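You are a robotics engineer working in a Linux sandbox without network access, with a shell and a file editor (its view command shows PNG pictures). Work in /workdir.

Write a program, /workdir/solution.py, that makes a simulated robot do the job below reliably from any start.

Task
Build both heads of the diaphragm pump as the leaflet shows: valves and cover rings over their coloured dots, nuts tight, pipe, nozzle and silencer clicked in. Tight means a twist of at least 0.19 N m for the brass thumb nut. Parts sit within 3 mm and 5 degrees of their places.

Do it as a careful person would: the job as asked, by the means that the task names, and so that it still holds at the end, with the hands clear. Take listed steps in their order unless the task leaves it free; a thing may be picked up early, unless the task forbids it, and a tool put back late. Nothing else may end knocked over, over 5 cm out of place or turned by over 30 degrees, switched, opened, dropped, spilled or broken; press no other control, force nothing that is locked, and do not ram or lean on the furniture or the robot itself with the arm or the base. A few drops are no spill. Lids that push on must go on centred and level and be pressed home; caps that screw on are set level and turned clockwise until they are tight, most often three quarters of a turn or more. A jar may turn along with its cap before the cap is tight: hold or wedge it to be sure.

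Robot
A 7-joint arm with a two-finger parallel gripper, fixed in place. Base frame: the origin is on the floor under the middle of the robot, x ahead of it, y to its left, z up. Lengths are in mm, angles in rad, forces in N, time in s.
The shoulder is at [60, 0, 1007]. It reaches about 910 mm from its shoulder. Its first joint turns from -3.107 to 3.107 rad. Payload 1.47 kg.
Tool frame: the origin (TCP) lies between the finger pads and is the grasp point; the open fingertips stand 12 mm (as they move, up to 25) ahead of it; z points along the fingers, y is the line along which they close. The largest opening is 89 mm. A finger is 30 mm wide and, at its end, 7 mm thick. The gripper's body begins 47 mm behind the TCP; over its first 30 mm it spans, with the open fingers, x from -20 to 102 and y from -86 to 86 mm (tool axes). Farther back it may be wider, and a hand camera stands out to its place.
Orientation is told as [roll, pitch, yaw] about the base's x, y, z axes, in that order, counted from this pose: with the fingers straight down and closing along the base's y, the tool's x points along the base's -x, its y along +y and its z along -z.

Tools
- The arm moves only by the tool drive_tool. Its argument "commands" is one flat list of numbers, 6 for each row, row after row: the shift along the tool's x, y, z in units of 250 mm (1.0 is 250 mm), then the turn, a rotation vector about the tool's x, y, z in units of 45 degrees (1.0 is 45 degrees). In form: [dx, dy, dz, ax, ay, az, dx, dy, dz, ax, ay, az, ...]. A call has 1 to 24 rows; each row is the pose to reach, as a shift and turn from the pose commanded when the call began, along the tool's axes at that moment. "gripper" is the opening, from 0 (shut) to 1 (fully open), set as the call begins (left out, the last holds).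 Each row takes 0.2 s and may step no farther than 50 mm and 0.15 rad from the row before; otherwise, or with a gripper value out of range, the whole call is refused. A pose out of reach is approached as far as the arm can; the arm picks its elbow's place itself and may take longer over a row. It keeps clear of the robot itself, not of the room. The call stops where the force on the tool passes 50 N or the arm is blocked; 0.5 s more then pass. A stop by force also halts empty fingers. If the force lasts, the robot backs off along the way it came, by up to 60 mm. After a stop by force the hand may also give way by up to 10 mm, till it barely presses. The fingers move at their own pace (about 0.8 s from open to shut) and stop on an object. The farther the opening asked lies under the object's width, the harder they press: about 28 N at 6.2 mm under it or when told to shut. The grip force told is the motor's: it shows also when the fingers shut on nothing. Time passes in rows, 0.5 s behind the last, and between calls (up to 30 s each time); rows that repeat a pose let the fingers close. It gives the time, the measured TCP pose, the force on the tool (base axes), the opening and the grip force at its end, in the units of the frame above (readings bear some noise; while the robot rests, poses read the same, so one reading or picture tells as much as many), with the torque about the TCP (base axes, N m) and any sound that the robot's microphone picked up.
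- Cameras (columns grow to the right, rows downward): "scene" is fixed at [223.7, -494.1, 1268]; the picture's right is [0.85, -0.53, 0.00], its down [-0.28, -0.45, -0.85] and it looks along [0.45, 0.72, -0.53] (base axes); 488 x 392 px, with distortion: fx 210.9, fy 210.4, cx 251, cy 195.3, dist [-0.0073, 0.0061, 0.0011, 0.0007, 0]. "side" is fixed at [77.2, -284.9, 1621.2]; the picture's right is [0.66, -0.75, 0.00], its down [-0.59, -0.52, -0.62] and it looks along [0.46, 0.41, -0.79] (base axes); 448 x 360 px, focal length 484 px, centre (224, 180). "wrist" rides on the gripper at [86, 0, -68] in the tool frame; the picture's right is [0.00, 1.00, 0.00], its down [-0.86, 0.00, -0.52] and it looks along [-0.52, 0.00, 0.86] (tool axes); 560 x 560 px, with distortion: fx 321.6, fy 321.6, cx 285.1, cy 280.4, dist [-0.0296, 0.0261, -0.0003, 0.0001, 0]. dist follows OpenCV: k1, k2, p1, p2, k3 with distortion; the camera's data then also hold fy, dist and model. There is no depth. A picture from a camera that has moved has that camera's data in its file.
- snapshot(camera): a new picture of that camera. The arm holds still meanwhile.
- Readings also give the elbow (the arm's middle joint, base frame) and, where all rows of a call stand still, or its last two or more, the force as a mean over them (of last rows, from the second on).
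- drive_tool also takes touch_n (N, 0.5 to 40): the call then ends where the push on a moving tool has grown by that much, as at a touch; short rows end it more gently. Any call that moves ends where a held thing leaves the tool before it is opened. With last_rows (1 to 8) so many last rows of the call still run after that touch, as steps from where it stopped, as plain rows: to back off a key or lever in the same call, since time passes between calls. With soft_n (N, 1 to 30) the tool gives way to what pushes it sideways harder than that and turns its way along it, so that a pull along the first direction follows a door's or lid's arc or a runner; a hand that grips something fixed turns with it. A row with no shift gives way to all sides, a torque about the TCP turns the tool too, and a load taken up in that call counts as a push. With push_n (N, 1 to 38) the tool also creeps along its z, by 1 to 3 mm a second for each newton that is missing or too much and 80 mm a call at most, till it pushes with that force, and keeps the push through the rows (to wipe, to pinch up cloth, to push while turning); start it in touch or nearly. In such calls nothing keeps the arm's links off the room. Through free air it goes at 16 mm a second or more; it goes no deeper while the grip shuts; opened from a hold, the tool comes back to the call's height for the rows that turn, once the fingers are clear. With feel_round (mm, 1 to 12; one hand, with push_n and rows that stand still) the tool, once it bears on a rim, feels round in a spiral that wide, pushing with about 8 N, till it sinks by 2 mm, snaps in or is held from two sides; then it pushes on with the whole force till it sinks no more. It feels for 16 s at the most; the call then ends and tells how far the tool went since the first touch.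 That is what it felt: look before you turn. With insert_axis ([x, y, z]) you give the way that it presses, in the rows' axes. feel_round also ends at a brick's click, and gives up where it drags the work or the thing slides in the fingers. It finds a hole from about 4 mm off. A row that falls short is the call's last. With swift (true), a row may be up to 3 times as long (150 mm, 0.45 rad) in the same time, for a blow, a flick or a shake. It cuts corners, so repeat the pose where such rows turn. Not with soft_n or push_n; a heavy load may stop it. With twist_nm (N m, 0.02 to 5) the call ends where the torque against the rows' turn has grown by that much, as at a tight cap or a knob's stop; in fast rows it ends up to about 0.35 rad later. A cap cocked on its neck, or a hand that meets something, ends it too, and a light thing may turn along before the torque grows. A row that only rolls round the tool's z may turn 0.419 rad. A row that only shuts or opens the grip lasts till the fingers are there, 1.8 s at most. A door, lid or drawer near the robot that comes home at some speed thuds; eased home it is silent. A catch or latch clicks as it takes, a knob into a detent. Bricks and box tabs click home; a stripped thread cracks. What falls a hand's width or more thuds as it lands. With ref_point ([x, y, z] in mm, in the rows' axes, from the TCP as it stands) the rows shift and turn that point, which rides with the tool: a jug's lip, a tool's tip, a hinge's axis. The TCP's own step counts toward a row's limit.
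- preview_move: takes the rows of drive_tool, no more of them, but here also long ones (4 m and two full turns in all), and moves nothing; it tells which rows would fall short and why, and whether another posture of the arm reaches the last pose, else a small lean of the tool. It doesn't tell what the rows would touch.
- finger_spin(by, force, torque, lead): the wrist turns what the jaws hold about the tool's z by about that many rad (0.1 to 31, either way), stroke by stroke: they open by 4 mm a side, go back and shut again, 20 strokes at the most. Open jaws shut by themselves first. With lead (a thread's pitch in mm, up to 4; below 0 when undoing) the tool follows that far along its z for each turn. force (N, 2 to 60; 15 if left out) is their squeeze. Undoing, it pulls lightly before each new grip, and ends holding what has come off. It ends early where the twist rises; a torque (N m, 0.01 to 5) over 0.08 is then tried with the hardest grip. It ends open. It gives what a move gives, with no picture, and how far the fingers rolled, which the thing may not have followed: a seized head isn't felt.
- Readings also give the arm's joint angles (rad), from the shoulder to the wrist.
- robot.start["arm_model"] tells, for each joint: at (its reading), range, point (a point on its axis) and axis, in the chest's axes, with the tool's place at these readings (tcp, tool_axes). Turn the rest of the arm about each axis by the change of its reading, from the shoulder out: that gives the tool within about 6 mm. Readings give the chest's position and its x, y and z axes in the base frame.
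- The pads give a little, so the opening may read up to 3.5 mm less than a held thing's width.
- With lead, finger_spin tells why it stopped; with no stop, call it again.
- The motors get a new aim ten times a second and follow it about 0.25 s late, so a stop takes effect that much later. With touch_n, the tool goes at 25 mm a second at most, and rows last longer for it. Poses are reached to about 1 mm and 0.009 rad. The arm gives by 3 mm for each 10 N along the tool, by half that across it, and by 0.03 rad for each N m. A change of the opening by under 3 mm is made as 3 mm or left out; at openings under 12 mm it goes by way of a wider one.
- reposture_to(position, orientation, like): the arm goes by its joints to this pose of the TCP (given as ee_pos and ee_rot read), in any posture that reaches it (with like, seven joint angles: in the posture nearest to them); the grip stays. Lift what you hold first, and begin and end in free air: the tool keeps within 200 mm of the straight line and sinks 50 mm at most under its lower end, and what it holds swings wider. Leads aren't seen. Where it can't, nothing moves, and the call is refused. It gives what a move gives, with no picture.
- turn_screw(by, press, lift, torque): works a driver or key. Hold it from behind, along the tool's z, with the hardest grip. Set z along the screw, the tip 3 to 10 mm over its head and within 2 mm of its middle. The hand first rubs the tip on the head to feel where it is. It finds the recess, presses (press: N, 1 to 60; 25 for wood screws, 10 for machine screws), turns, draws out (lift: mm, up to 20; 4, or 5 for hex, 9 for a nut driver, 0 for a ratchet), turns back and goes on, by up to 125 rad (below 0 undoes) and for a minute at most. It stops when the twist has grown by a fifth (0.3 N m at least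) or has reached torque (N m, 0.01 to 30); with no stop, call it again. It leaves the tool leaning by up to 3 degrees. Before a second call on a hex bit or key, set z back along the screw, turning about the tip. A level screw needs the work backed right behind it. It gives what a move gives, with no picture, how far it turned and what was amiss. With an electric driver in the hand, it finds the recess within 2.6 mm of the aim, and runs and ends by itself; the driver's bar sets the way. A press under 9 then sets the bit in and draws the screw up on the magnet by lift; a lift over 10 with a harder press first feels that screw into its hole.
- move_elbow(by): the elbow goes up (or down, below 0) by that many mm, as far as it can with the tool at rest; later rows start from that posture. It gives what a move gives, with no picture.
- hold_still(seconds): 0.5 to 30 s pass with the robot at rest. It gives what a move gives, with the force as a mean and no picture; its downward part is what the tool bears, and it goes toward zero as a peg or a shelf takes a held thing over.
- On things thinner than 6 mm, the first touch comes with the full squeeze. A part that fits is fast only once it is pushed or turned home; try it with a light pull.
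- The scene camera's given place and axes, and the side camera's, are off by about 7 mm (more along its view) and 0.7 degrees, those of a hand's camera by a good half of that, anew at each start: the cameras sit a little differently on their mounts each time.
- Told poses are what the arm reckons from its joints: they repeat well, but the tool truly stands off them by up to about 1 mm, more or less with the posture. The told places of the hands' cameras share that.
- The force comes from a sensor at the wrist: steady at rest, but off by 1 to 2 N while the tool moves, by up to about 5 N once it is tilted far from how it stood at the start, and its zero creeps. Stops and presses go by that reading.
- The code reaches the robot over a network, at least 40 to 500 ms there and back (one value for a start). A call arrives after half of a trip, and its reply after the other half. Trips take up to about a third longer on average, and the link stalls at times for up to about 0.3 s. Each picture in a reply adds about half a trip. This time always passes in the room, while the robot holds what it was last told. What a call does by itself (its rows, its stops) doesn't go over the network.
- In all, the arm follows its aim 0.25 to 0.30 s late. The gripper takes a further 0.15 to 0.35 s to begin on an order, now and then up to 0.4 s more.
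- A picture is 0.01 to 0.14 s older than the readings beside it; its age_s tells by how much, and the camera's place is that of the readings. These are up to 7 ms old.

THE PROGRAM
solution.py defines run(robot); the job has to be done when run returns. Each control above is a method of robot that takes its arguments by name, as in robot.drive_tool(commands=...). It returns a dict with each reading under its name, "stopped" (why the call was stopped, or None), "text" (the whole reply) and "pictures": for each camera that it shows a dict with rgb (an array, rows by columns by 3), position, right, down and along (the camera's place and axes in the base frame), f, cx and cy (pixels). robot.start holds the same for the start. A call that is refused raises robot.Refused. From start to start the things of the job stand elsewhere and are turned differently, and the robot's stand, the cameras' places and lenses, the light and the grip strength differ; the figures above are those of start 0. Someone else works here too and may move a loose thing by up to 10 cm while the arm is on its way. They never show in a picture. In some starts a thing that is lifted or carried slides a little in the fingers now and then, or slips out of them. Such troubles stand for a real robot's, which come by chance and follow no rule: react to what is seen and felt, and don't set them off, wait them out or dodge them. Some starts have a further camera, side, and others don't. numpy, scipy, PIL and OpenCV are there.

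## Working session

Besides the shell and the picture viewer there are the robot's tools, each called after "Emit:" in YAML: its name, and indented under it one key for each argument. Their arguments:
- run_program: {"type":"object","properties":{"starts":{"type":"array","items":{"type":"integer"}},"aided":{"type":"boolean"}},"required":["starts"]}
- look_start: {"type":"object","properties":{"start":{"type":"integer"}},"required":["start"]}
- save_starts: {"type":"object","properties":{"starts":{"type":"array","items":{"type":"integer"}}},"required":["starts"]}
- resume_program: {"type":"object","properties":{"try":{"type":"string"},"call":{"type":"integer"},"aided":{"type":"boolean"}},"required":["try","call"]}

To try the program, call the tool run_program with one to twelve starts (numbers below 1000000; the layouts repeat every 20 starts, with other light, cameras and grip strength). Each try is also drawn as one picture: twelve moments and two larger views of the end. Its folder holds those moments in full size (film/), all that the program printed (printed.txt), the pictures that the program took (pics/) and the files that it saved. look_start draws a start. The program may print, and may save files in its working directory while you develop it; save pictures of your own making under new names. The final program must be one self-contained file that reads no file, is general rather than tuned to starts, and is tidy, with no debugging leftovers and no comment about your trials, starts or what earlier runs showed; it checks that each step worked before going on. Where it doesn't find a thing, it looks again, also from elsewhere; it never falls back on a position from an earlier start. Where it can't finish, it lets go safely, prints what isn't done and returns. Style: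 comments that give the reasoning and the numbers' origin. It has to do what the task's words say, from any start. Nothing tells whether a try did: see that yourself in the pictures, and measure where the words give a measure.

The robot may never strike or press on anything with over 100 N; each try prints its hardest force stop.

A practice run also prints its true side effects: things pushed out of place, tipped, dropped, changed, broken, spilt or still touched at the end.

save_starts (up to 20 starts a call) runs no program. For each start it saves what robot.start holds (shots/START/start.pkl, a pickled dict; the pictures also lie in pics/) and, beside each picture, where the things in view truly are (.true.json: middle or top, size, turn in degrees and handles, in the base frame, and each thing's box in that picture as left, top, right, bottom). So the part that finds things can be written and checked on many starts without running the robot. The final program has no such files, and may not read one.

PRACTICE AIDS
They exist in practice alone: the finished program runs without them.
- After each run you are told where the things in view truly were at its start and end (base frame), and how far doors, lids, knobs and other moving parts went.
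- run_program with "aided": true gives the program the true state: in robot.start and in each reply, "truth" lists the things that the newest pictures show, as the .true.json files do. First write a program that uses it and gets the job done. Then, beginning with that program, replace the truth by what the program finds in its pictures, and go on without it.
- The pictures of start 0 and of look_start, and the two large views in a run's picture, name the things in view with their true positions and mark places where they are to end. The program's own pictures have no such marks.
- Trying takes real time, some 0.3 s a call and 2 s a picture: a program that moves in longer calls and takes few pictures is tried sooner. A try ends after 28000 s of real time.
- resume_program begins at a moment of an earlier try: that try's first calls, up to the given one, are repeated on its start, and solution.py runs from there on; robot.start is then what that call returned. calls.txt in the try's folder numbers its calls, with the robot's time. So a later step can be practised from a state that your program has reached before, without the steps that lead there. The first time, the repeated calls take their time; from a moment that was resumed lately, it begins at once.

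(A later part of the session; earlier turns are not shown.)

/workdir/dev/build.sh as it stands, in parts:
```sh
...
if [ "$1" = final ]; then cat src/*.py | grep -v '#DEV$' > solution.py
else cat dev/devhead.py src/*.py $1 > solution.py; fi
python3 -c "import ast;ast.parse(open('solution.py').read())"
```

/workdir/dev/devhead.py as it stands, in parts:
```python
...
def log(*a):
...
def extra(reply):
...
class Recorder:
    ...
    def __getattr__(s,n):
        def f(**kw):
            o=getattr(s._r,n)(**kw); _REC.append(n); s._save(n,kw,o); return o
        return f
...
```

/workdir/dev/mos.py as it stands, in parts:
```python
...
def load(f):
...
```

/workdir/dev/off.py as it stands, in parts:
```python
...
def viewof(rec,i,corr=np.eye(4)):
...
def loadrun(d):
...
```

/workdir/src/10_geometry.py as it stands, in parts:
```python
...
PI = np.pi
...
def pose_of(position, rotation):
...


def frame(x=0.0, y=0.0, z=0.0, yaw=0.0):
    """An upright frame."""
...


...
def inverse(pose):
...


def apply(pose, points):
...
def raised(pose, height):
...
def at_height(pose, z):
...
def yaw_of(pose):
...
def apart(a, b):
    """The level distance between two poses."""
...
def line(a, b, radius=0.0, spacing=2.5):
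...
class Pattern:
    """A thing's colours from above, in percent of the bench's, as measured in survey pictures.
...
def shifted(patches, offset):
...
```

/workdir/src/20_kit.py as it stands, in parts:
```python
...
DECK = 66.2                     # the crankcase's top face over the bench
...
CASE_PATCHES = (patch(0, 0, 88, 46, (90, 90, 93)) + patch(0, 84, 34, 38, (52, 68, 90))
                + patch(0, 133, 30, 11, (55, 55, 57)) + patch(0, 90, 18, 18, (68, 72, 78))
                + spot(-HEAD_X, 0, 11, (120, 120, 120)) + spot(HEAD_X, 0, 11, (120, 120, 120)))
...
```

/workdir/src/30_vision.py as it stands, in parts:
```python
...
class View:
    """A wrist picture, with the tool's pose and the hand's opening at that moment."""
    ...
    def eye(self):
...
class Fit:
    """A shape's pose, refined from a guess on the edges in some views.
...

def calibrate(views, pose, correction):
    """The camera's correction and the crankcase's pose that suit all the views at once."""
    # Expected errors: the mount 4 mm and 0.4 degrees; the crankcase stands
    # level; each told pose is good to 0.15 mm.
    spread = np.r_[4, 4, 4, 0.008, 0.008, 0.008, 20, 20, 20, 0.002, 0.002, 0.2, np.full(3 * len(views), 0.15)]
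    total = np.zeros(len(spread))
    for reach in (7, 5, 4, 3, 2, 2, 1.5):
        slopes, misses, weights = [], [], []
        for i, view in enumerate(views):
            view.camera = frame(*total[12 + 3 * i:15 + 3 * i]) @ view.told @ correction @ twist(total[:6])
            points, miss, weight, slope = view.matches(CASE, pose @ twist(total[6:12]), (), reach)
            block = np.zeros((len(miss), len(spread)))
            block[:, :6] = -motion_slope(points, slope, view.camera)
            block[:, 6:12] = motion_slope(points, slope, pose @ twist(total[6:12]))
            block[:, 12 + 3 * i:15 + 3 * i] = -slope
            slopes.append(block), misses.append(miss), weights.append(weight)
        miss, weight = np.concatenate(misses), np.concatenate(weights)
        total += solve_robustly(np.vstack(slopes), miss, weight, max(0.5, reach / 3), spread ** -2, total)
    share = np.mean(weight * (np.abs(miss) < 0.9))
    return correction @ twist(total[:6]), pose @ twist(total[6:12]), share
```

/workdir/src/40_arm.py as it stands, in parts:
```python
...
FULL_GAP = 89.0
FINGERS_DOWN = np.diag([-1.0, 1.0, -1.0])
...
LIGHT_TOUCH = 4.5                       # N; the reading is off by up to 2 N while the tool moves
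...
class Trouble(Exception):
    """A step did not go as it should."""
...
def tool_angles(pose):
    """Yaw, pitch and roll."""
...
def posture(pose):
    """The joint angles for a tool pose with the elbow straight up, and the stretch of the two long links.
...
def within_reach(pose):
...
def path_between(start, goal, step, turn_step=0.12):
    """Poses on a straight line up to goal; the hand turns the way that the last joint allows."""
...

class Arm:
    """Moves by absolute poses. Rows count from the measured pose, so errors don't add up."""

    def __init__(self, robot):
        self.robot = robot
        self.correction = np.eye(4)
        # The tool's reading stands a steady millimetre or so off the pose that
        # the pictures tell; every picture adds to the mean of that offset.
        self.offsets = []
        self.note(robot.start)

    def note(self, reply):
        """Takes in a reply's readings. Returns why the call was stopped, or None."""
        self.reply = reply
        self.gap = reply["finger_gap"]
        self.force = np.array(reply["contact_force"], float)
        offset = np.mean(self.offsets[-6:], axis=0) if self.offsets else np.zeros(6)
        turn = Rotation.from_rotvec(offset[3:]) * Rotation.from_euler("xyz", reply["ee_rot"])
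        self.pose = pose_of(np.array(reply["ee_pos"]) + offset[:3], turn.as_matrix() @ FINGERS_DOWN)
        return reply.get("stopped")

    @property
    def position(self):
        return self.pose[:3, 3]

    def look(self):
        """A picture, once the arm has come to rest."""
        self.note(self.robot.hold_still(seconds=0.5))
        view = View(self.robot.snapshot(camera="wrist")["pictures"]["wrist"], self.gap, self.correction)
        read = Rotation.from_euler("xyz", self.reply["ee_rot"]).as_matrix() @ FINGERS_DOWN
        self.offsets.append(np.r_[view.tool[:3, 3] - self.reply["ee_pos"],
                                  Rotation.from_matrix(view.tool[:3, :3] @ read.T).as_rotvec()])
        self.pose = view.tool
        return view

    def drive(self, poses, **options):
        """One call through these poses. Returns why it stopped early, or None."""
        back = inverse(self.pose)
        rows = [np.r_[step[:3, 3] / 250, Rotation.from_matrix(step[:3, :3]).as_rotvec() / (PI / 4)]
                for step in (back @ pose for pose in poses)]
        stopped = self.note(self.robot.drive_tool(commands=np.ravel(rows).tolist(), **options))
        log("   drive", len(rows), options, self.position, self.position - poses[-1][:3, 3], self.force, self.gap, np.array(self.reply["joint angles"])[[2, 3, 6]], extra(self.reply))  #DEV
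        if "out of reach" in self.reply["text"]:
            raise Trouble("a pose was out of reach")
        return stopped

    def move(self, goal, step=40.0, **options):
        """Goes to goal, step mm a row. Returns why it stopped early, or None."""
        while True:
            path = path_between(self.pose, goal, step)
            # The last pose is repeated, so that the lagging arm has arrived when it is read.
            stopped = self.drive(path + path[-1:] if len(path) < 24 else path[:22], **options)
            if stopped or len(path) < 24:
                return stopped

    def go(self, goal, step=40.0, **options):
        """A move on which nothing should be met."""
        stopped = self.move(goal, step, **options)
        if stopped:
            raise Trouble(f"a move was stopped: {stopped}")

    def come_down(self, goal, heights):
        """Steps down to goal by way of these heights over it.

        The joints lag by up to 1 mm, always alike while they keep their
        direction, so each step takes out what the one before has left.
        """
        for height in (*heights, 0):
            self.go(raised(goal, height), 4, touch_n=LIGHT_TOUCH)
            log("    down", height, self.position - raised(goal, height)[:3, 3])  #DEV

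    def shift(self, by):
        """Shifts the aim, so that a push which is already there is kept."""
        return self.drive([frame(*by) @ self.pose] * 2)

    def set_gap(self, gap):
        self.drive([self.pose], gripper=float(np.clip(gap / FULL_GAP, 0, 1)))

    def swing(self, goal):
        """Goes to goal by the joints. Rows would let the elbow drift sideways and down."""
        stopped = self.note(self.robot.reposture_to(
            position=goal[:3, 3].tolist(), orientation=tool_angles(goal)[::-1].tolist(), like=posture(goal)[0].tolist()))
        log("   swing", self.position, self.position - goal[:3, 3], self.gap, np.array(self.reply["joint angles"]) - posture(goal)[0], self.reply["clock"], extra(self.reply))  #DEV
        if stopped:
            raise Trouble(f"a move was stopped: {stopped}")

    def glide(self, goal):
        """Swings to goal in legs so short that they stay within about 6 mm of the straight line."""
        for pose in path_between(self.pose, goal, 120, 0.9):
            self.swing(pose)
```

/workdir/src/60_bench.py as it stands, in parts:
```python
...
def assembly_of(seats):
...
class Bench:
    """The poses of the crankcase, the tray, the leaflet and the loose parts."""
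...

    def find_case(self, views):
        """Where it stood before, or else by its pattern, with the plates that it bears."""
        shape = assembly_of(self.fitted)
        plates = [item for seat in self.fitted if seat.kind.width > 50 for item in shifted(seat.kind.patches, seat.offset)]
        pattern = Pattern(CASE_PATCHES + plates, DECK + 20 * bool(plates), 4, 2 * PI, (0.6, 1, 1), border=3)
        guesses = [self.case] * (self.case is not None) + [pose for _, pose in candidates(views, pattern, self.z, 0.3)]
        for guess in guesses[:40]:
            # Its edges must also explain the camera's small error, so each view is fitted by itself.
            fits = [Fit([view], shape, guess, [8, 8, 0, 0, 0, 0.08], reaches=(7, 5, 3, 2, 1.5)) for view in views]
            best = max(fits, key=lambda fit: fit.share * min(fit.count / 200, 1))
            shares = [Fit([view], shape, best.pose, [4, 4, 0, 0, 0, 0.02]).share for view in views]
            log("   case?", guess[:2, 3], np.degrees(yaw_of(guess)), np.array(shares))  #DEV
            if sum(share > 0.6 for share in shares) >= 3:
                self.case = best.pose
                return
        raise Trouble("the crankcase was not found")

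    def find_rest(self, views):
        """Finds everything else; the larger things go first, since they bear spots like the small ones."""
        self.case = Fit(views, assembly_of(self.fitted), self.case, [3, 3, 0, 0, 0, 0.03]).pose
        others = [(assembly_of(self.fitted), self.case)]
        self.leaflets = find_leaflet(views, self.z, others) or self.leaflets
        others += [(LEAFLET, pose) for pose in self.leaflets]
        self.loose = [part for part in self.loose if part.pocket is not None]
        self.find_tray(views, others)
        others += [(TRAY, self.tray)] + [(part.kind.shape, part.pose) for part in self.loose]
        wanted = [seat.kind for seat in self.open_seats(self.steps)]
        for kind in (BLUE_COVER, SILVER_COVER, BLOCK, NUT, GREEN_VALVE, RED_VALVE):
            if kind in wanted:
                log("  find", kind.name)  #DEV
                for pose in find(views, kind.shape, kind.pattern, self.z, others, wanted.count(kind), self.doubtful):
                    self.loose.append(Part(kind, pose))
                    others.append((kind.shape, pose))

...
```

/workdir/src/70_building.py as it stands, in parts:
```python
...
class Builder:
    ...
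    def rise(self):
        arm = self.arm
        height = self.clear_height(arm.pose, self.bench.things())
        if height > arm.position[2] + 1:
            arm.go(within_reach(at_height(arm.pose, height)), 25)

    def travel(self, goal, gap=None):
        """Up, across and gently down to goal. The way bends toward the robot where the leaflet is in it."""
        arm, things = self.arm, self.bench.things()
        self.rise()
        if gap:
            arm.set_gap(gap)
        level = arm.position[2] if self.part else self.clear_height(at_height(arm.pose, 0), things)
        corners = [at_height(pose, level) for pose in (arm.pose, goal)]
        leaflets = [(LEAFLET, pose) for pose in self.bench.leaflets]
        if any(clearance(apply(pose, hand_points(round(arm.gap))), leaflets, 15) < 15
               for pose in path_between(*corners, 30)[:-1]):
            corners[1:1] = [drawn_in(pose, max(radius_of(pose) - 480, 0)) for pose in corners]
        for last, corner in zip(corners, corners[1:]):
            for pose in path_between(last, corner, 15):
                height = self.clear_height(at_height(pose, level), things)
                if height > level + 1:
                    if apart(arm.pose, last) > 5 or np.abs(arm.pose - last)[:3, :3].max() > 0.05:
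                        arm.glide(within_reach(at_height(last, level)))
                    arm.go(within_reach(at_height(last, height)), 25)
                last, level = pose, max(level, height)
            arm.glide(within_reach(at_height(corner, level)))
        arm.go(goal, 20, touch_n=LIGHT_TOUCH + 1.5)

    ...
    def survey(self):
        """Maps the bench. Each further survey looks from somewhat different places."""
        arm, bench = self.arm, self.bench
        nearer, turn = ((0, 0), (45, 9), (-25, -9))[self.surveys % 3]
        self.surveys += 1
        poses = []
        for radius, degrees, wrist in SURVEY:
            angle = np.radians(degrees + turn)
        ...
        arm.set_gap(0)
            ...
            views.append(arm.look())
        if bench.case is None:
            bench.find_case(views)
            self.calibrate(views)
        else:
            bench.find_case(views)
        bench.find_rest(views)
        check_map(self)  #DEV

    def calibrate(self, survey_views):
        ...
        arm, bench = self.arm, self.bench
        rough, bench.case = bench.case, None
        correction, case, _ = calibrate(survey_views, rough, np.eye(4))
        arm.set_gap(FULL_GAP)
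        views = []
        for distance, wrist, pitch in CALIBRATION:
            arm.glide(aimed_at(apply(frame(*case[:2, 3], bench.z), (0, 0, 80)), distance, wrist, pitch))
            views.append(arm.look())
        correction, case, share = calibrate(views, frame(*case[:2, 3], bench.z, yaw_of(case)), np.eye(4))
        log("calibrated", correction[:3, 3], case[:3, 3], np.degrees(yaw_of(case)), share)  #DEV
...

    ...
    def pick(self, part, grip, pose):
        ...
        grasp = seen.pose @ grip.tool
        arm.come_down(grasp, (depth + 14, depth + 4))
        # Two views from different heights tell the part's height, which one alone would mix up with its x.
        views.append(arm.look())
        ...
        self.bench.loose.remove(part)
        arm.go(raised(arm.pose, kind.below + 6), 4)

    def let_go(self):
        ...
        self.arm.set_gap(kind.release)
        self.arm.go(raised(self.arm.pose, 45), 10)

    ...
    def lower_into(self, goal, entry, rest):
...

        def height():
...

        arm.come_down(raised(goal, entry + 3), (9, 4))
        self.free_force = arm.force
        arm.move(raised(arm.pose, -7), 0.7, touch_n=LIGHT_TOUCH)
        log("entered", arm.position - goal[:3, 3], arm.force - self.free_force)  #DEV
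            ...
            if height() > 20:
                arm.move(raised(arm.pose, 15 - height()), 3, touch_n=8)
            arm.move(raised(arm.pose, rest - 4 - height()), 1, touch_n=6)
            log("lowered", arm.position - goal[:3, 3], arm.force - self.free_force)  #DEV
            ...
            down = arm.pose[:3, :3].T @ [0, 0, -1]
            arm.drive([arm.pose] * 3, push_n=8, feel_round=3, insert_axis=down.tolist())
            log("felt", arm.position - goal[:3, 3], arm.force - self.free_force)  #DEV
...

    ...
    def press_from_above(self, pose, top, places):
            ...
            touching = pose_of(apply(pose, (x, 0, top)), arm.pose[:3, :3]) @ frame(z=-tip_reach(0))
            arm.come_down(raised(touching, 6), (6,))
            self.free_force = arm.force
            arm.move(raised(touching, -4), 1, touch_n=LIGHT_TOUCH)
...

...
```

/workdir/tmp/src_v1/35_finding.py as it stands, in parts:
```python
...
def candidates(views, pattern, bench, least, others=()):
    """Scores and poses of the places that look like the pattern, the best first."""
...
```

View /workdir/tmp/a.png

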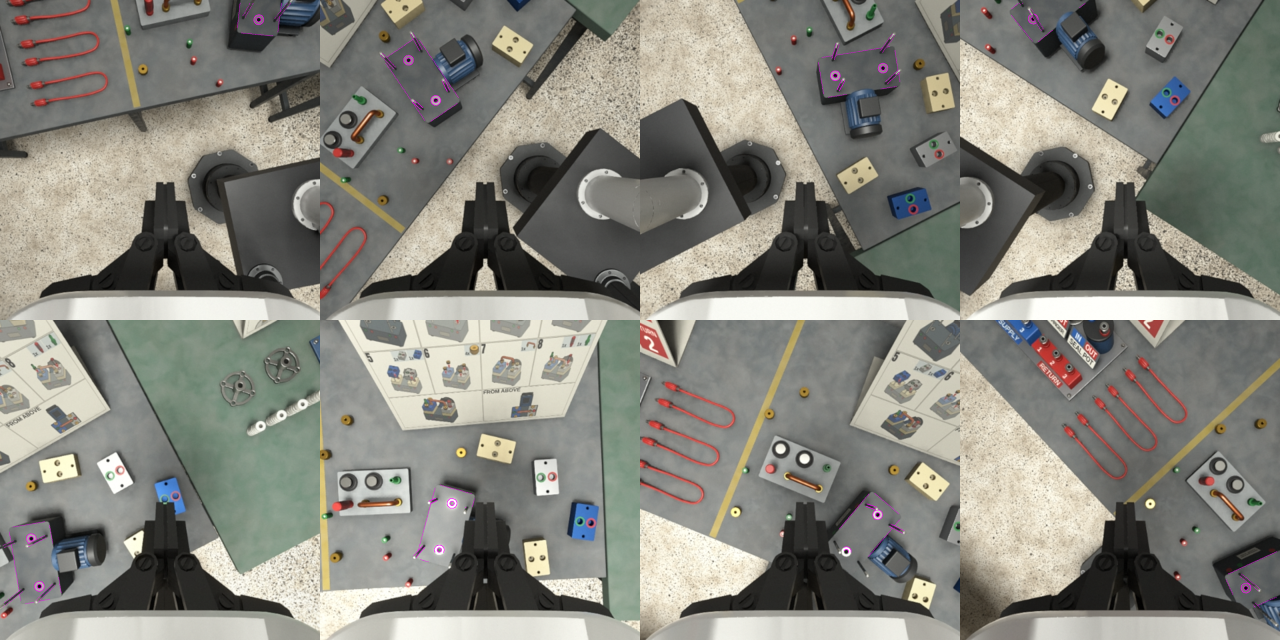

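```bash
cd /workdir; python3 - <<'E'
s=open('src/40_arm.py').read()
a=s.index('class Arm:')
s=s[:a]+'''class Arm:
    """Moves by absolute poses.

    Rows count from the commanded pose, which is kept as aim: the arm lands
    within 0.3 mm of it at random, so correcting by the readings would only add noise.
    """

    def __init__(self, robot):
        self.robot = robot
        self.correction = np.eye(4)
        # The tool's reading stands a steady millimetre or so off the pose that
        # the pictures tell; the first pictures measure that offset.
        self.offsets, self.offset = [], np.zeros(6)
        self.note(robot.start)

    def note(self, reply, aim=None):
        """Takes in a reply's readings. Returns why the call was stopped, or None."""
        self.reply = reply
        self.gap = reply["finger_gap"]
        self.force = np.array(reply["contact_force"], float)
        turn = Rotation.from_rotvec(self.offset[3:]) * Rotation.from_euler("xyz", reply["ee_rot"])
        self.pose = pose_of(np.array(reply["ee_pos"]) + self.offset[:3], turn.as_matrix() @ FINGERS_DOWN)
        self.aim = self.pose if aim is None or reply.get("stopped") else aim
        return reply.get("stopped")

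    @property
    def position(self):
        return self.pose[:3, 3]

    def look(self):
        """A picture, once the arm has come to rest."""
        self.note(self.robot.hold_still(seconds=0.5), self.aim)
        view = View(self.robot.snapshot(camera="wrist")["pictures"]["wrist"], self.gap, self.correction)
        read = Rotation.from_euler("xyz", self.reply["ee_rot"]).as_matrix() @ FINGERS_DOWN
        self.offsets.append(np.r_[view.tool[:3, 3] - self.reply["ee_pos"],
                                  Rotation.from_matrix(view.tool[:3, :3] @ read.T).as_rotvec()])
        log("    offset", self.offsets[-1] * [1, 1, 1, 1000, 1000, 1000])  #DEV
        self.pose = view.tool
        return view

    def drive(self, poses, **options):
        """One call through these poses. Returns why it stopped early, or None."""
        back = inverse(self.aim)
        rows = [np.r_[step[:3, 3] / 250, Rotation.from_matrix(step[:3, :3]).as_rotvec() / (PI / 4)]
                for step in (back @ pose for pose in poses)]
        reply = self.robot.drive_tool(commands=np.ravel(rows).tolist(), **options)
        is_short = "out of reach" in reply["text"]
        stopped = self.note(reply, None if is_short or "push_n" in options else poses[-1])
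        log("   drive", len(rows), options, self.position, self.position - poses[-1][:3, 3], self.force, self.gap, np.array(self.reply["joint angles"])[[2, 3, 6]], extra(self.reply))  #DEV
        if is_short:
            raise Trouble("a pose was out of reach")
        return stopped

    def move(self, goal, step=40.0, **options):
        """Goes to goal, step mm a row. Returns why it stopped early, or None."""
        while True:
            path = path_between(self.aim, goal, step)
            # The last pose is repeated, so that the lagging arm has arrived when it is read.
            stopped = self.drive(path + path[-1:] if len(path) < 24 else path[:22], **options)
            if stopped or len(path) < 24:
                return stopped

    def go(self, goal, step=40.0, **options):
        """A move on which nothing should be met."""
        stopped = self.move(goal, step, **options)
        if stopped:
            raise Trouble(f"a move was stopped: {stopped}")

    def shift(self, by):
        """Shifts the aim, so that a push which is already there is kept."""
        return self.drive([frame(*by) @ self.aim] * 2)

    def set_gap(self, gap):
        self.drive([self.aim], gripper=float(np.clip(gap / FULL_GAP, 0, 1)))

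    def swing(self, goal):
        """Goes to goal by the joints. Rows would let the elbow drift sideways and down."""
        self.offset = np.mean(self.offsets, axis=0) if self.offsets else self.offset
        read = pose_of(goal[:3, 3] - self.offset[:3], Rotation.from_rotvec(-self.offset[3:]).as_matrix() @ goal[:3, :3])
        stopped = self.note(self.robot.reposture_to(
            position=read[:3, 3].tolist(), orientation=tool_angles(read)[::-1].tolist(),
            like=posture(goal)[0].tolist()), goal)
        log("   swing", self.position, self.position - goal[:3, 3], self.gap, np.array(self.reply["joint angles"]) - posture(goal)[0], self.reply["clock"], extra(self.reply))  #DEV
        if stopped:
            raise Trouble(f"a move was stopped: {stopped}")

    def glide(self, goal):
        """Swings to goal in legs so short that they stay within about 6 mm of the straight line."""
        for pose in path_between(self.aim, goal, 120, 0.9):
            self.swing(pose)
'''
open('src/40_arm.py','w').write(s)

s=open('src/70_building.py').read()
s=s.replace("        arm.come_down(grasp, (depth + 14, depth + 4))\n","        arm.go(raised(grasp, depth + 8), 5, touch_n=LIGHT_TOUCH)\n        arm.go(grasp, 4, touch_n=LIGHT_TOUCH)\n")
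s=s.replace("        arm.come_down(raised(goal, entry + 3), (9, 4))\n","        arm.go(raised(goal, entry + 3), 4, touch_n=LIGHT_TOUCH)\n")
s=s.replace("            arm.come_down(raised(touching, 6), (6,))\n","            arm.go(raised(touching, 6), 5, touch_n=LIGHT_TOUCH)\n")
s=s.replace("arm.move(raised(arm.pose, -7), 0.7,","arm.move(raised(goal, entry - 4), 0.7,")
s=s.replace("arm.move(raised(arm.pose, 15 - height()), 3, touch_n=8)","arm.move(raised(goal, 15), 3, touch_n=8)")
s=s.replace("arm.move(raised(arm.pose, rest - 4 - height()), 1, touch_n=6)","arm.move(raised(goal, rest - 4), 1, touch_n=6)")
s=s.replace("arm.drive([arm.pose] * 3, push_n","arm.drive([arm.aim] * 3, push_n")
s=s.replace("arm.go(raised(arm.pose, kind.below + 6), 4)","arm.go(raised(arm.aim, kind.below + 6), 4)")
s=s.replace("self.arm.go(raised(self.arm.pose, 45), 10)","self.arm.go(raised(self.arm.aim, 45), 10)")
s=s.replace("arm.go(within_reach(at_height(arm.pose, height)), 25)","arm.go(within_reach(at_height(arm.aim, height)), 25)")
s=s.replace("corners = [at_height(pose, level) for pose in (arm.pose, goal)]","corners = [at_height(pose, level) for pose in (arm.aim, goal)]")
s=s.replace("if apart(arm.pose, last) > 5 or np.abs(arm.pose - last)[:3, :3].max() > 0.05:","if apart(arm.aim, last) > 5 or np.abs(arm.aim - last)[:3, :3].max() > 0.05:")
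a=s.index("        if bench.case is None:"); b=s.index("        bench.find_rest(views)")
s=s[:a]+'''        if bench.case is None:
            self.calibrate(views)
        bench.find_case(views)
'''+s[b:]
a=s.index("        rough, bench.case = bench.case, None"); b=s.index("        arm.set_gap(FULL_GAP)")
s=s[:a]+'''        for guess in bench.case_guesses(survey_views):
            correction, case, share = calibrate(survey_views, guess, np.eye(4), 1)
            log("   case?", guess[:2, 3], np.degrees(yaw_of(guess)), share, correction[:3, 3])  #DEV
            if share > 0.6:
                break
        else:
            raise Trouble("the crankcase was not found")
'''+s[b:]
s=s.replace("apply(frame(*case[:2, 3], bench.z), (0, 0, 80))","case[:3, 3] + (0, 0, 80)")
s=s.replace("calibrate(views, frame(*case[:2, 3], bench.z, yaw_of(case)), np.eye(4))","calibrate(views, case, correction, 20)")
open('src/70_building.py','w').write(s)

s=open('src/30_vision.py').read()
s=s.replace("def calibrate(views, pose, correction):","def calibrate(views, pose, correction, height_spread):")
s=s.replace('''the mount 4 mm and 0.4 degrees; the crankcase stands
    # level; each told pose is good to 0.15 mm.
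    spread = np.r_[4, 4, 4, 0.008, 0.008, 0.008, 20, 20, 20, 0.002, 0.002, 0.2, np.full(3 * len(views), 0.15)]''','''the mount 4 mm (more along its view) and 0.4 degrees;
    # the crankcase stands level; each told pose is good to 0.15 mm.
    spread = np.r_[4, 4, 10, np.full(3, 0.008), 20, 20, height_spread, 0.002, 0.002, 0.2, np.full(3 * len(views), 0.15)]''')
s=s.replace("for reach in (7, 5, 4, 3, 2, 2, 1.5):","for reach in (9, 7, 5, 4, 3, 2, 2, 1.5):")
open('src/30_vision.py','w').write(s)

s=open('src/60_bench.py').read()
a=s.index("    def find_case"); b=s.index("    def find_rest")
s=s[:a]+'''    def case_guesses(self, views):
        """Where it stood before, then the places that look like it, with the plates that it bears."""
        if self.case is not None:
            yield self.case
        plates = [item for seat in self.fitted if seat.kind.width > 50 for item in shifted(seat.kind.patches, seat.offset)]
        pattern = Pattern(CASE_PATCHES + plates, DECK + 20 * bool(plates), 4, 2 * PI, (0.6, 1, 1), border=3)
        yield from (pose for _, pose in candidates(views, pattern, self.z, 0.3)[:40])

    def find_case(self, views):
        for guess in self.case_guesses(views):
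            fit = Fit(views, assembly_of(self.fitted), guess, [8, 8, 0, 0, 0, 0.08], reaches=(9, 7, 5, 3, 2, 1.5))
            log("   case?", guess[:2, 3], np.degrees(yaw_of(guess)), fit.share)  #DEV
            if fit.share > 0.55:
                self.case = fit.pose
                return
        raise Trouble("the crankcase was not found")

'''+s[b:]
s=s.replace('''        self.case = Fit(views, assembly_of(self.fitted), self.case, [3, 3, 0, 0, 0, 0.03]).pose
''','')
open('src/60_bench.py','w').write(s)

s=open('dev/devhead.py').read()
s=s.replace("            o=getattr(s._r,n)(**kw); _REC.append(n);","            t=_time.time(); o=getattr(s._r,n)(**kw); o['wall']=(t,_time.time()); _REC.append(n);")
open('dev/devhead.py','w').write(s)
E
cat > tmp/j.py <<'E'
import sys; sys.path.insert(0,'/workdir/dev')
from off import *
for r in ['017_start76','016_start61','015_start41','015_start49','015_start56','015_start58','017_start72','016_start73']:
    rec=loadrun(r)
    sn=[i for i,x in enumerate(rec) if x[0]=='snapshot'][:8]
    views=[viewof(rec,i) for i in sn]
    b=Bench(); out=[]
    for g in list(b.case_guesses(views))[:8]:
        cc,case,sh=calibrate(views,g,np.eye(4),1); out.append((round(float(sh),2),round(cc[2,3])))
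    print(r,out)
E
python3 tmp/j.py; python3 - <<'E'
import json,glob
d=json.load(open(sorted(glob.glob('/workdir/shots/*/pics/*wrist*.true.json'))[0])); print(str(d)[:900])
E
```

```text
017_start76 [(0.88, -12), (0.1, 3), (0.1, -11), (0.09, -3), (0.11, -12), (0.12, 10), (0.12, -10), (0.1, 6)]
016_start61 [(0.16, -17), (0.94, -2), (0.21, 2), (0.14, 1), (0.14, -2), (0.13, 4), (0.17, 0), (0.08, -11)]
015_start41 [(0.16, -3), (0.93, 7), (0.23, 4), (0.09, 12), (0.12, 5), (0.13, -8), (0.14, -2), (0.06, -19)]
015_start49 [(0.89, 4), (0.12, 7), (0.16, -1), (0.09, 3), (0.12, -3), (0.17, -5), (0.12, 11), (0.08, 1)]
015_start56 [(0.86, -9), (0.12, 0), (0.07, -7), (0.09, -1), (0.14, 1), (0.19, 12), (0.08, 6), (0.13, -4)]
015_start58 [(0.92, 0), (0.18, 5), (0.08, 0), (0.13, -2), (0.2, -2), (0.1, -6), (0.13, 3), (0.12, 13)]
017_start72 [(0.93, 2), (0.06, -2), (0.13, 0), (0.13, 4), (0.15, 2), (0.1, 9), (0.1, 6), (0.11, 12)]
016_start73 [(0.96, 4), (0.14, -11), (0.16, -5), (0.12, 3), (0.18, -3), (0.13, 10), (0.07, -13), (0.12, -2)]
{'time_s': 0.0, 'things': [{'name': 'pump crankcase', 'centre': [574.0, 88.0, 784.0], 'size': [176.0, 192.0, 128.0], 'yaw': -117.0, 'tilt': 0, 'foot_top_z': [720.0, 848.0], 'box': [23, 383, 169, 479]}, {'name': 'black diaphragm', 'centre': [592.0, 447.0, 736.0], 'size': [46.0, 46.0, 23.0], 'yaw': -79.0, 'tilt': 0, 'foot_top_z': [725.0, 748.0], 'box': [299, 436, 326, 454]}, {'name': 'cream valve block', 'centre': [450.0, -75.0, 732.0], 'size': [56.0, 88.0, 24.0], 'yaw': -90.0, 'tilt': 0, 'foot_top_z': [720.0, 744.0], 'box': [-2, 383, 8, 409]}, {'name': 'green check valve', 'centre': [694.0, 314.0, 730.0], 'size': [14.0, 14.0, 20.0], 'yaw': -173.0, 'tilt': 0, 'foot_top_z': [720.0, 740.0], 'box': [235, 468, 244, 479]}, {'name': 'red check valve', 'centre': [681.0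, 260.0, 730.0], 'size': [14.0, 14.0, 20.0], 'yaw': 150.0, 'tilt': 0, 'foot_top_z': [720.0, 740.0], 'box': [206, 461, 216, 475]}, 
```

```bash
cd /workdir && ls && ls src dev && wc -l src/* && cat dev/build.sh && cat dev/devhead.py
```

```text
dev
pics
runs
shots
solution.py
src
start0
tmp
dev:
base.py
build.sh
col.py
det.py
det2.py
devhead.py
dims.py
map1.py
mos.py
off.py
ov.py
plan1.py
plan2.py
prof.py
sum.py
t1.py
t2.py
t3.py
t4.py
t5.py
t6.py
tmp1.py
truth.py
v.py
vis.py

src:
10_geometry.py
20_kit.py
30_vision.py
35_finding.py
40_arm.py
50_planning.py
60_bench.py
70_building.py
  223 src/10_geometry.py
  136 src/20_kit.py
  162 src/30_vision.py
  121 src/35_finding.py
  212 src/40_arm.py
   99 src/50_planning.py
  153 src/60_bench.py
  387 src/70_building.py
 1493 total
#!/bin/bash
# usage: build.sh [extra.py]   (dev build)   |  build.sh final
cd /workdir
if [ "$1" = final ]; then cat src/*.py | grep -v '#DEV$' > solution.py
else cat dev/devhead.py src/*.py $1 > solution.py; fi
python3 -c "import ast;ast.parse(open('solution.py').read())"
import pickle as _pk, numpy as _np, cv2 as _cv2, time as _time
_np.set_printoptions(precision=2,suppress=True,linewidth=250)
_LOG=open('log.txt','w'); _REC=[]; _N=[0]; _PICS=[0]
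def log(*a):
    print(f'[{len(_REC)}]',*[round(float(x),3) if isinstance(x,(float,_np.floating)) else x for x in a],file=_LOG,flush=True)
def extra(reply):
    std=('clock','ee_pos','ee_rot','contact_force','ft_torque','finger_gap','grasp_force','joint angles','elbow','chest','joints allow','truth','stops so far','mean force')
    return ' | '.join(l.replace('the force on the tool changed by as much as was asked','TOUCH').split('; the commanded')[0] for l in reply['text'].split('\n') if not l.startswith(std))
class Recorder:
    def __init__(s,robot):
        s._r=robot; s.start=robot.start; s.Refused=robot.Refused; s._f=open('rec.pkl','wb'); s._save('start',{},robot.start)
    def _save(s,n,kw,o):
        q=dict(o); q['pictures']={c:{**p,'rgb':_cv2.imencode('.png',p['rgb'])[1]} for c,p in o['pictures'].items() if c=='wrist'}
        _pk.dump((n,kw,q),s._f); s._f.flush()
    def __getattr__(s,n):
        def f(**kw):
            t=_time.time(); o=getattr(s._r,n)(**kw); o['wall']=(t,_time.time()); _REC.append(n); s._save(n,kw,o); return o
        return f
def overlay(view,items,name,size=280):
    im=_cv2.resize(view.rgb.astype('uint8')[:,:,::-1],None,fx=2,fy=2,interpolation=_cv2.INTER_CUBIC)
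    for shape,pose,others in items:
        for u in view.edges_of(shape,pose,others)[1]: _cv2.circle(im,tuple(int(a) for a in (u+.5)*2),1,(255,0,255),-1)
    _cv2.imwrite(f'o{len(_REC):04d}_{name}.jpg',im,[_cv2.IMWRITE_JPEG_QUALITY,88])
DEG=_np.array([1,1,1,57.3,57.3,57.3])
import os as _os
SKIP_NUTS=True
def check_map(b): log('map',[(p.kind.name[:6],p.pose[:2,3].round().tolist()) for p in b.bench.loose if p.pocket is None],b.arm.reply['clock'],_time.process_time())
```

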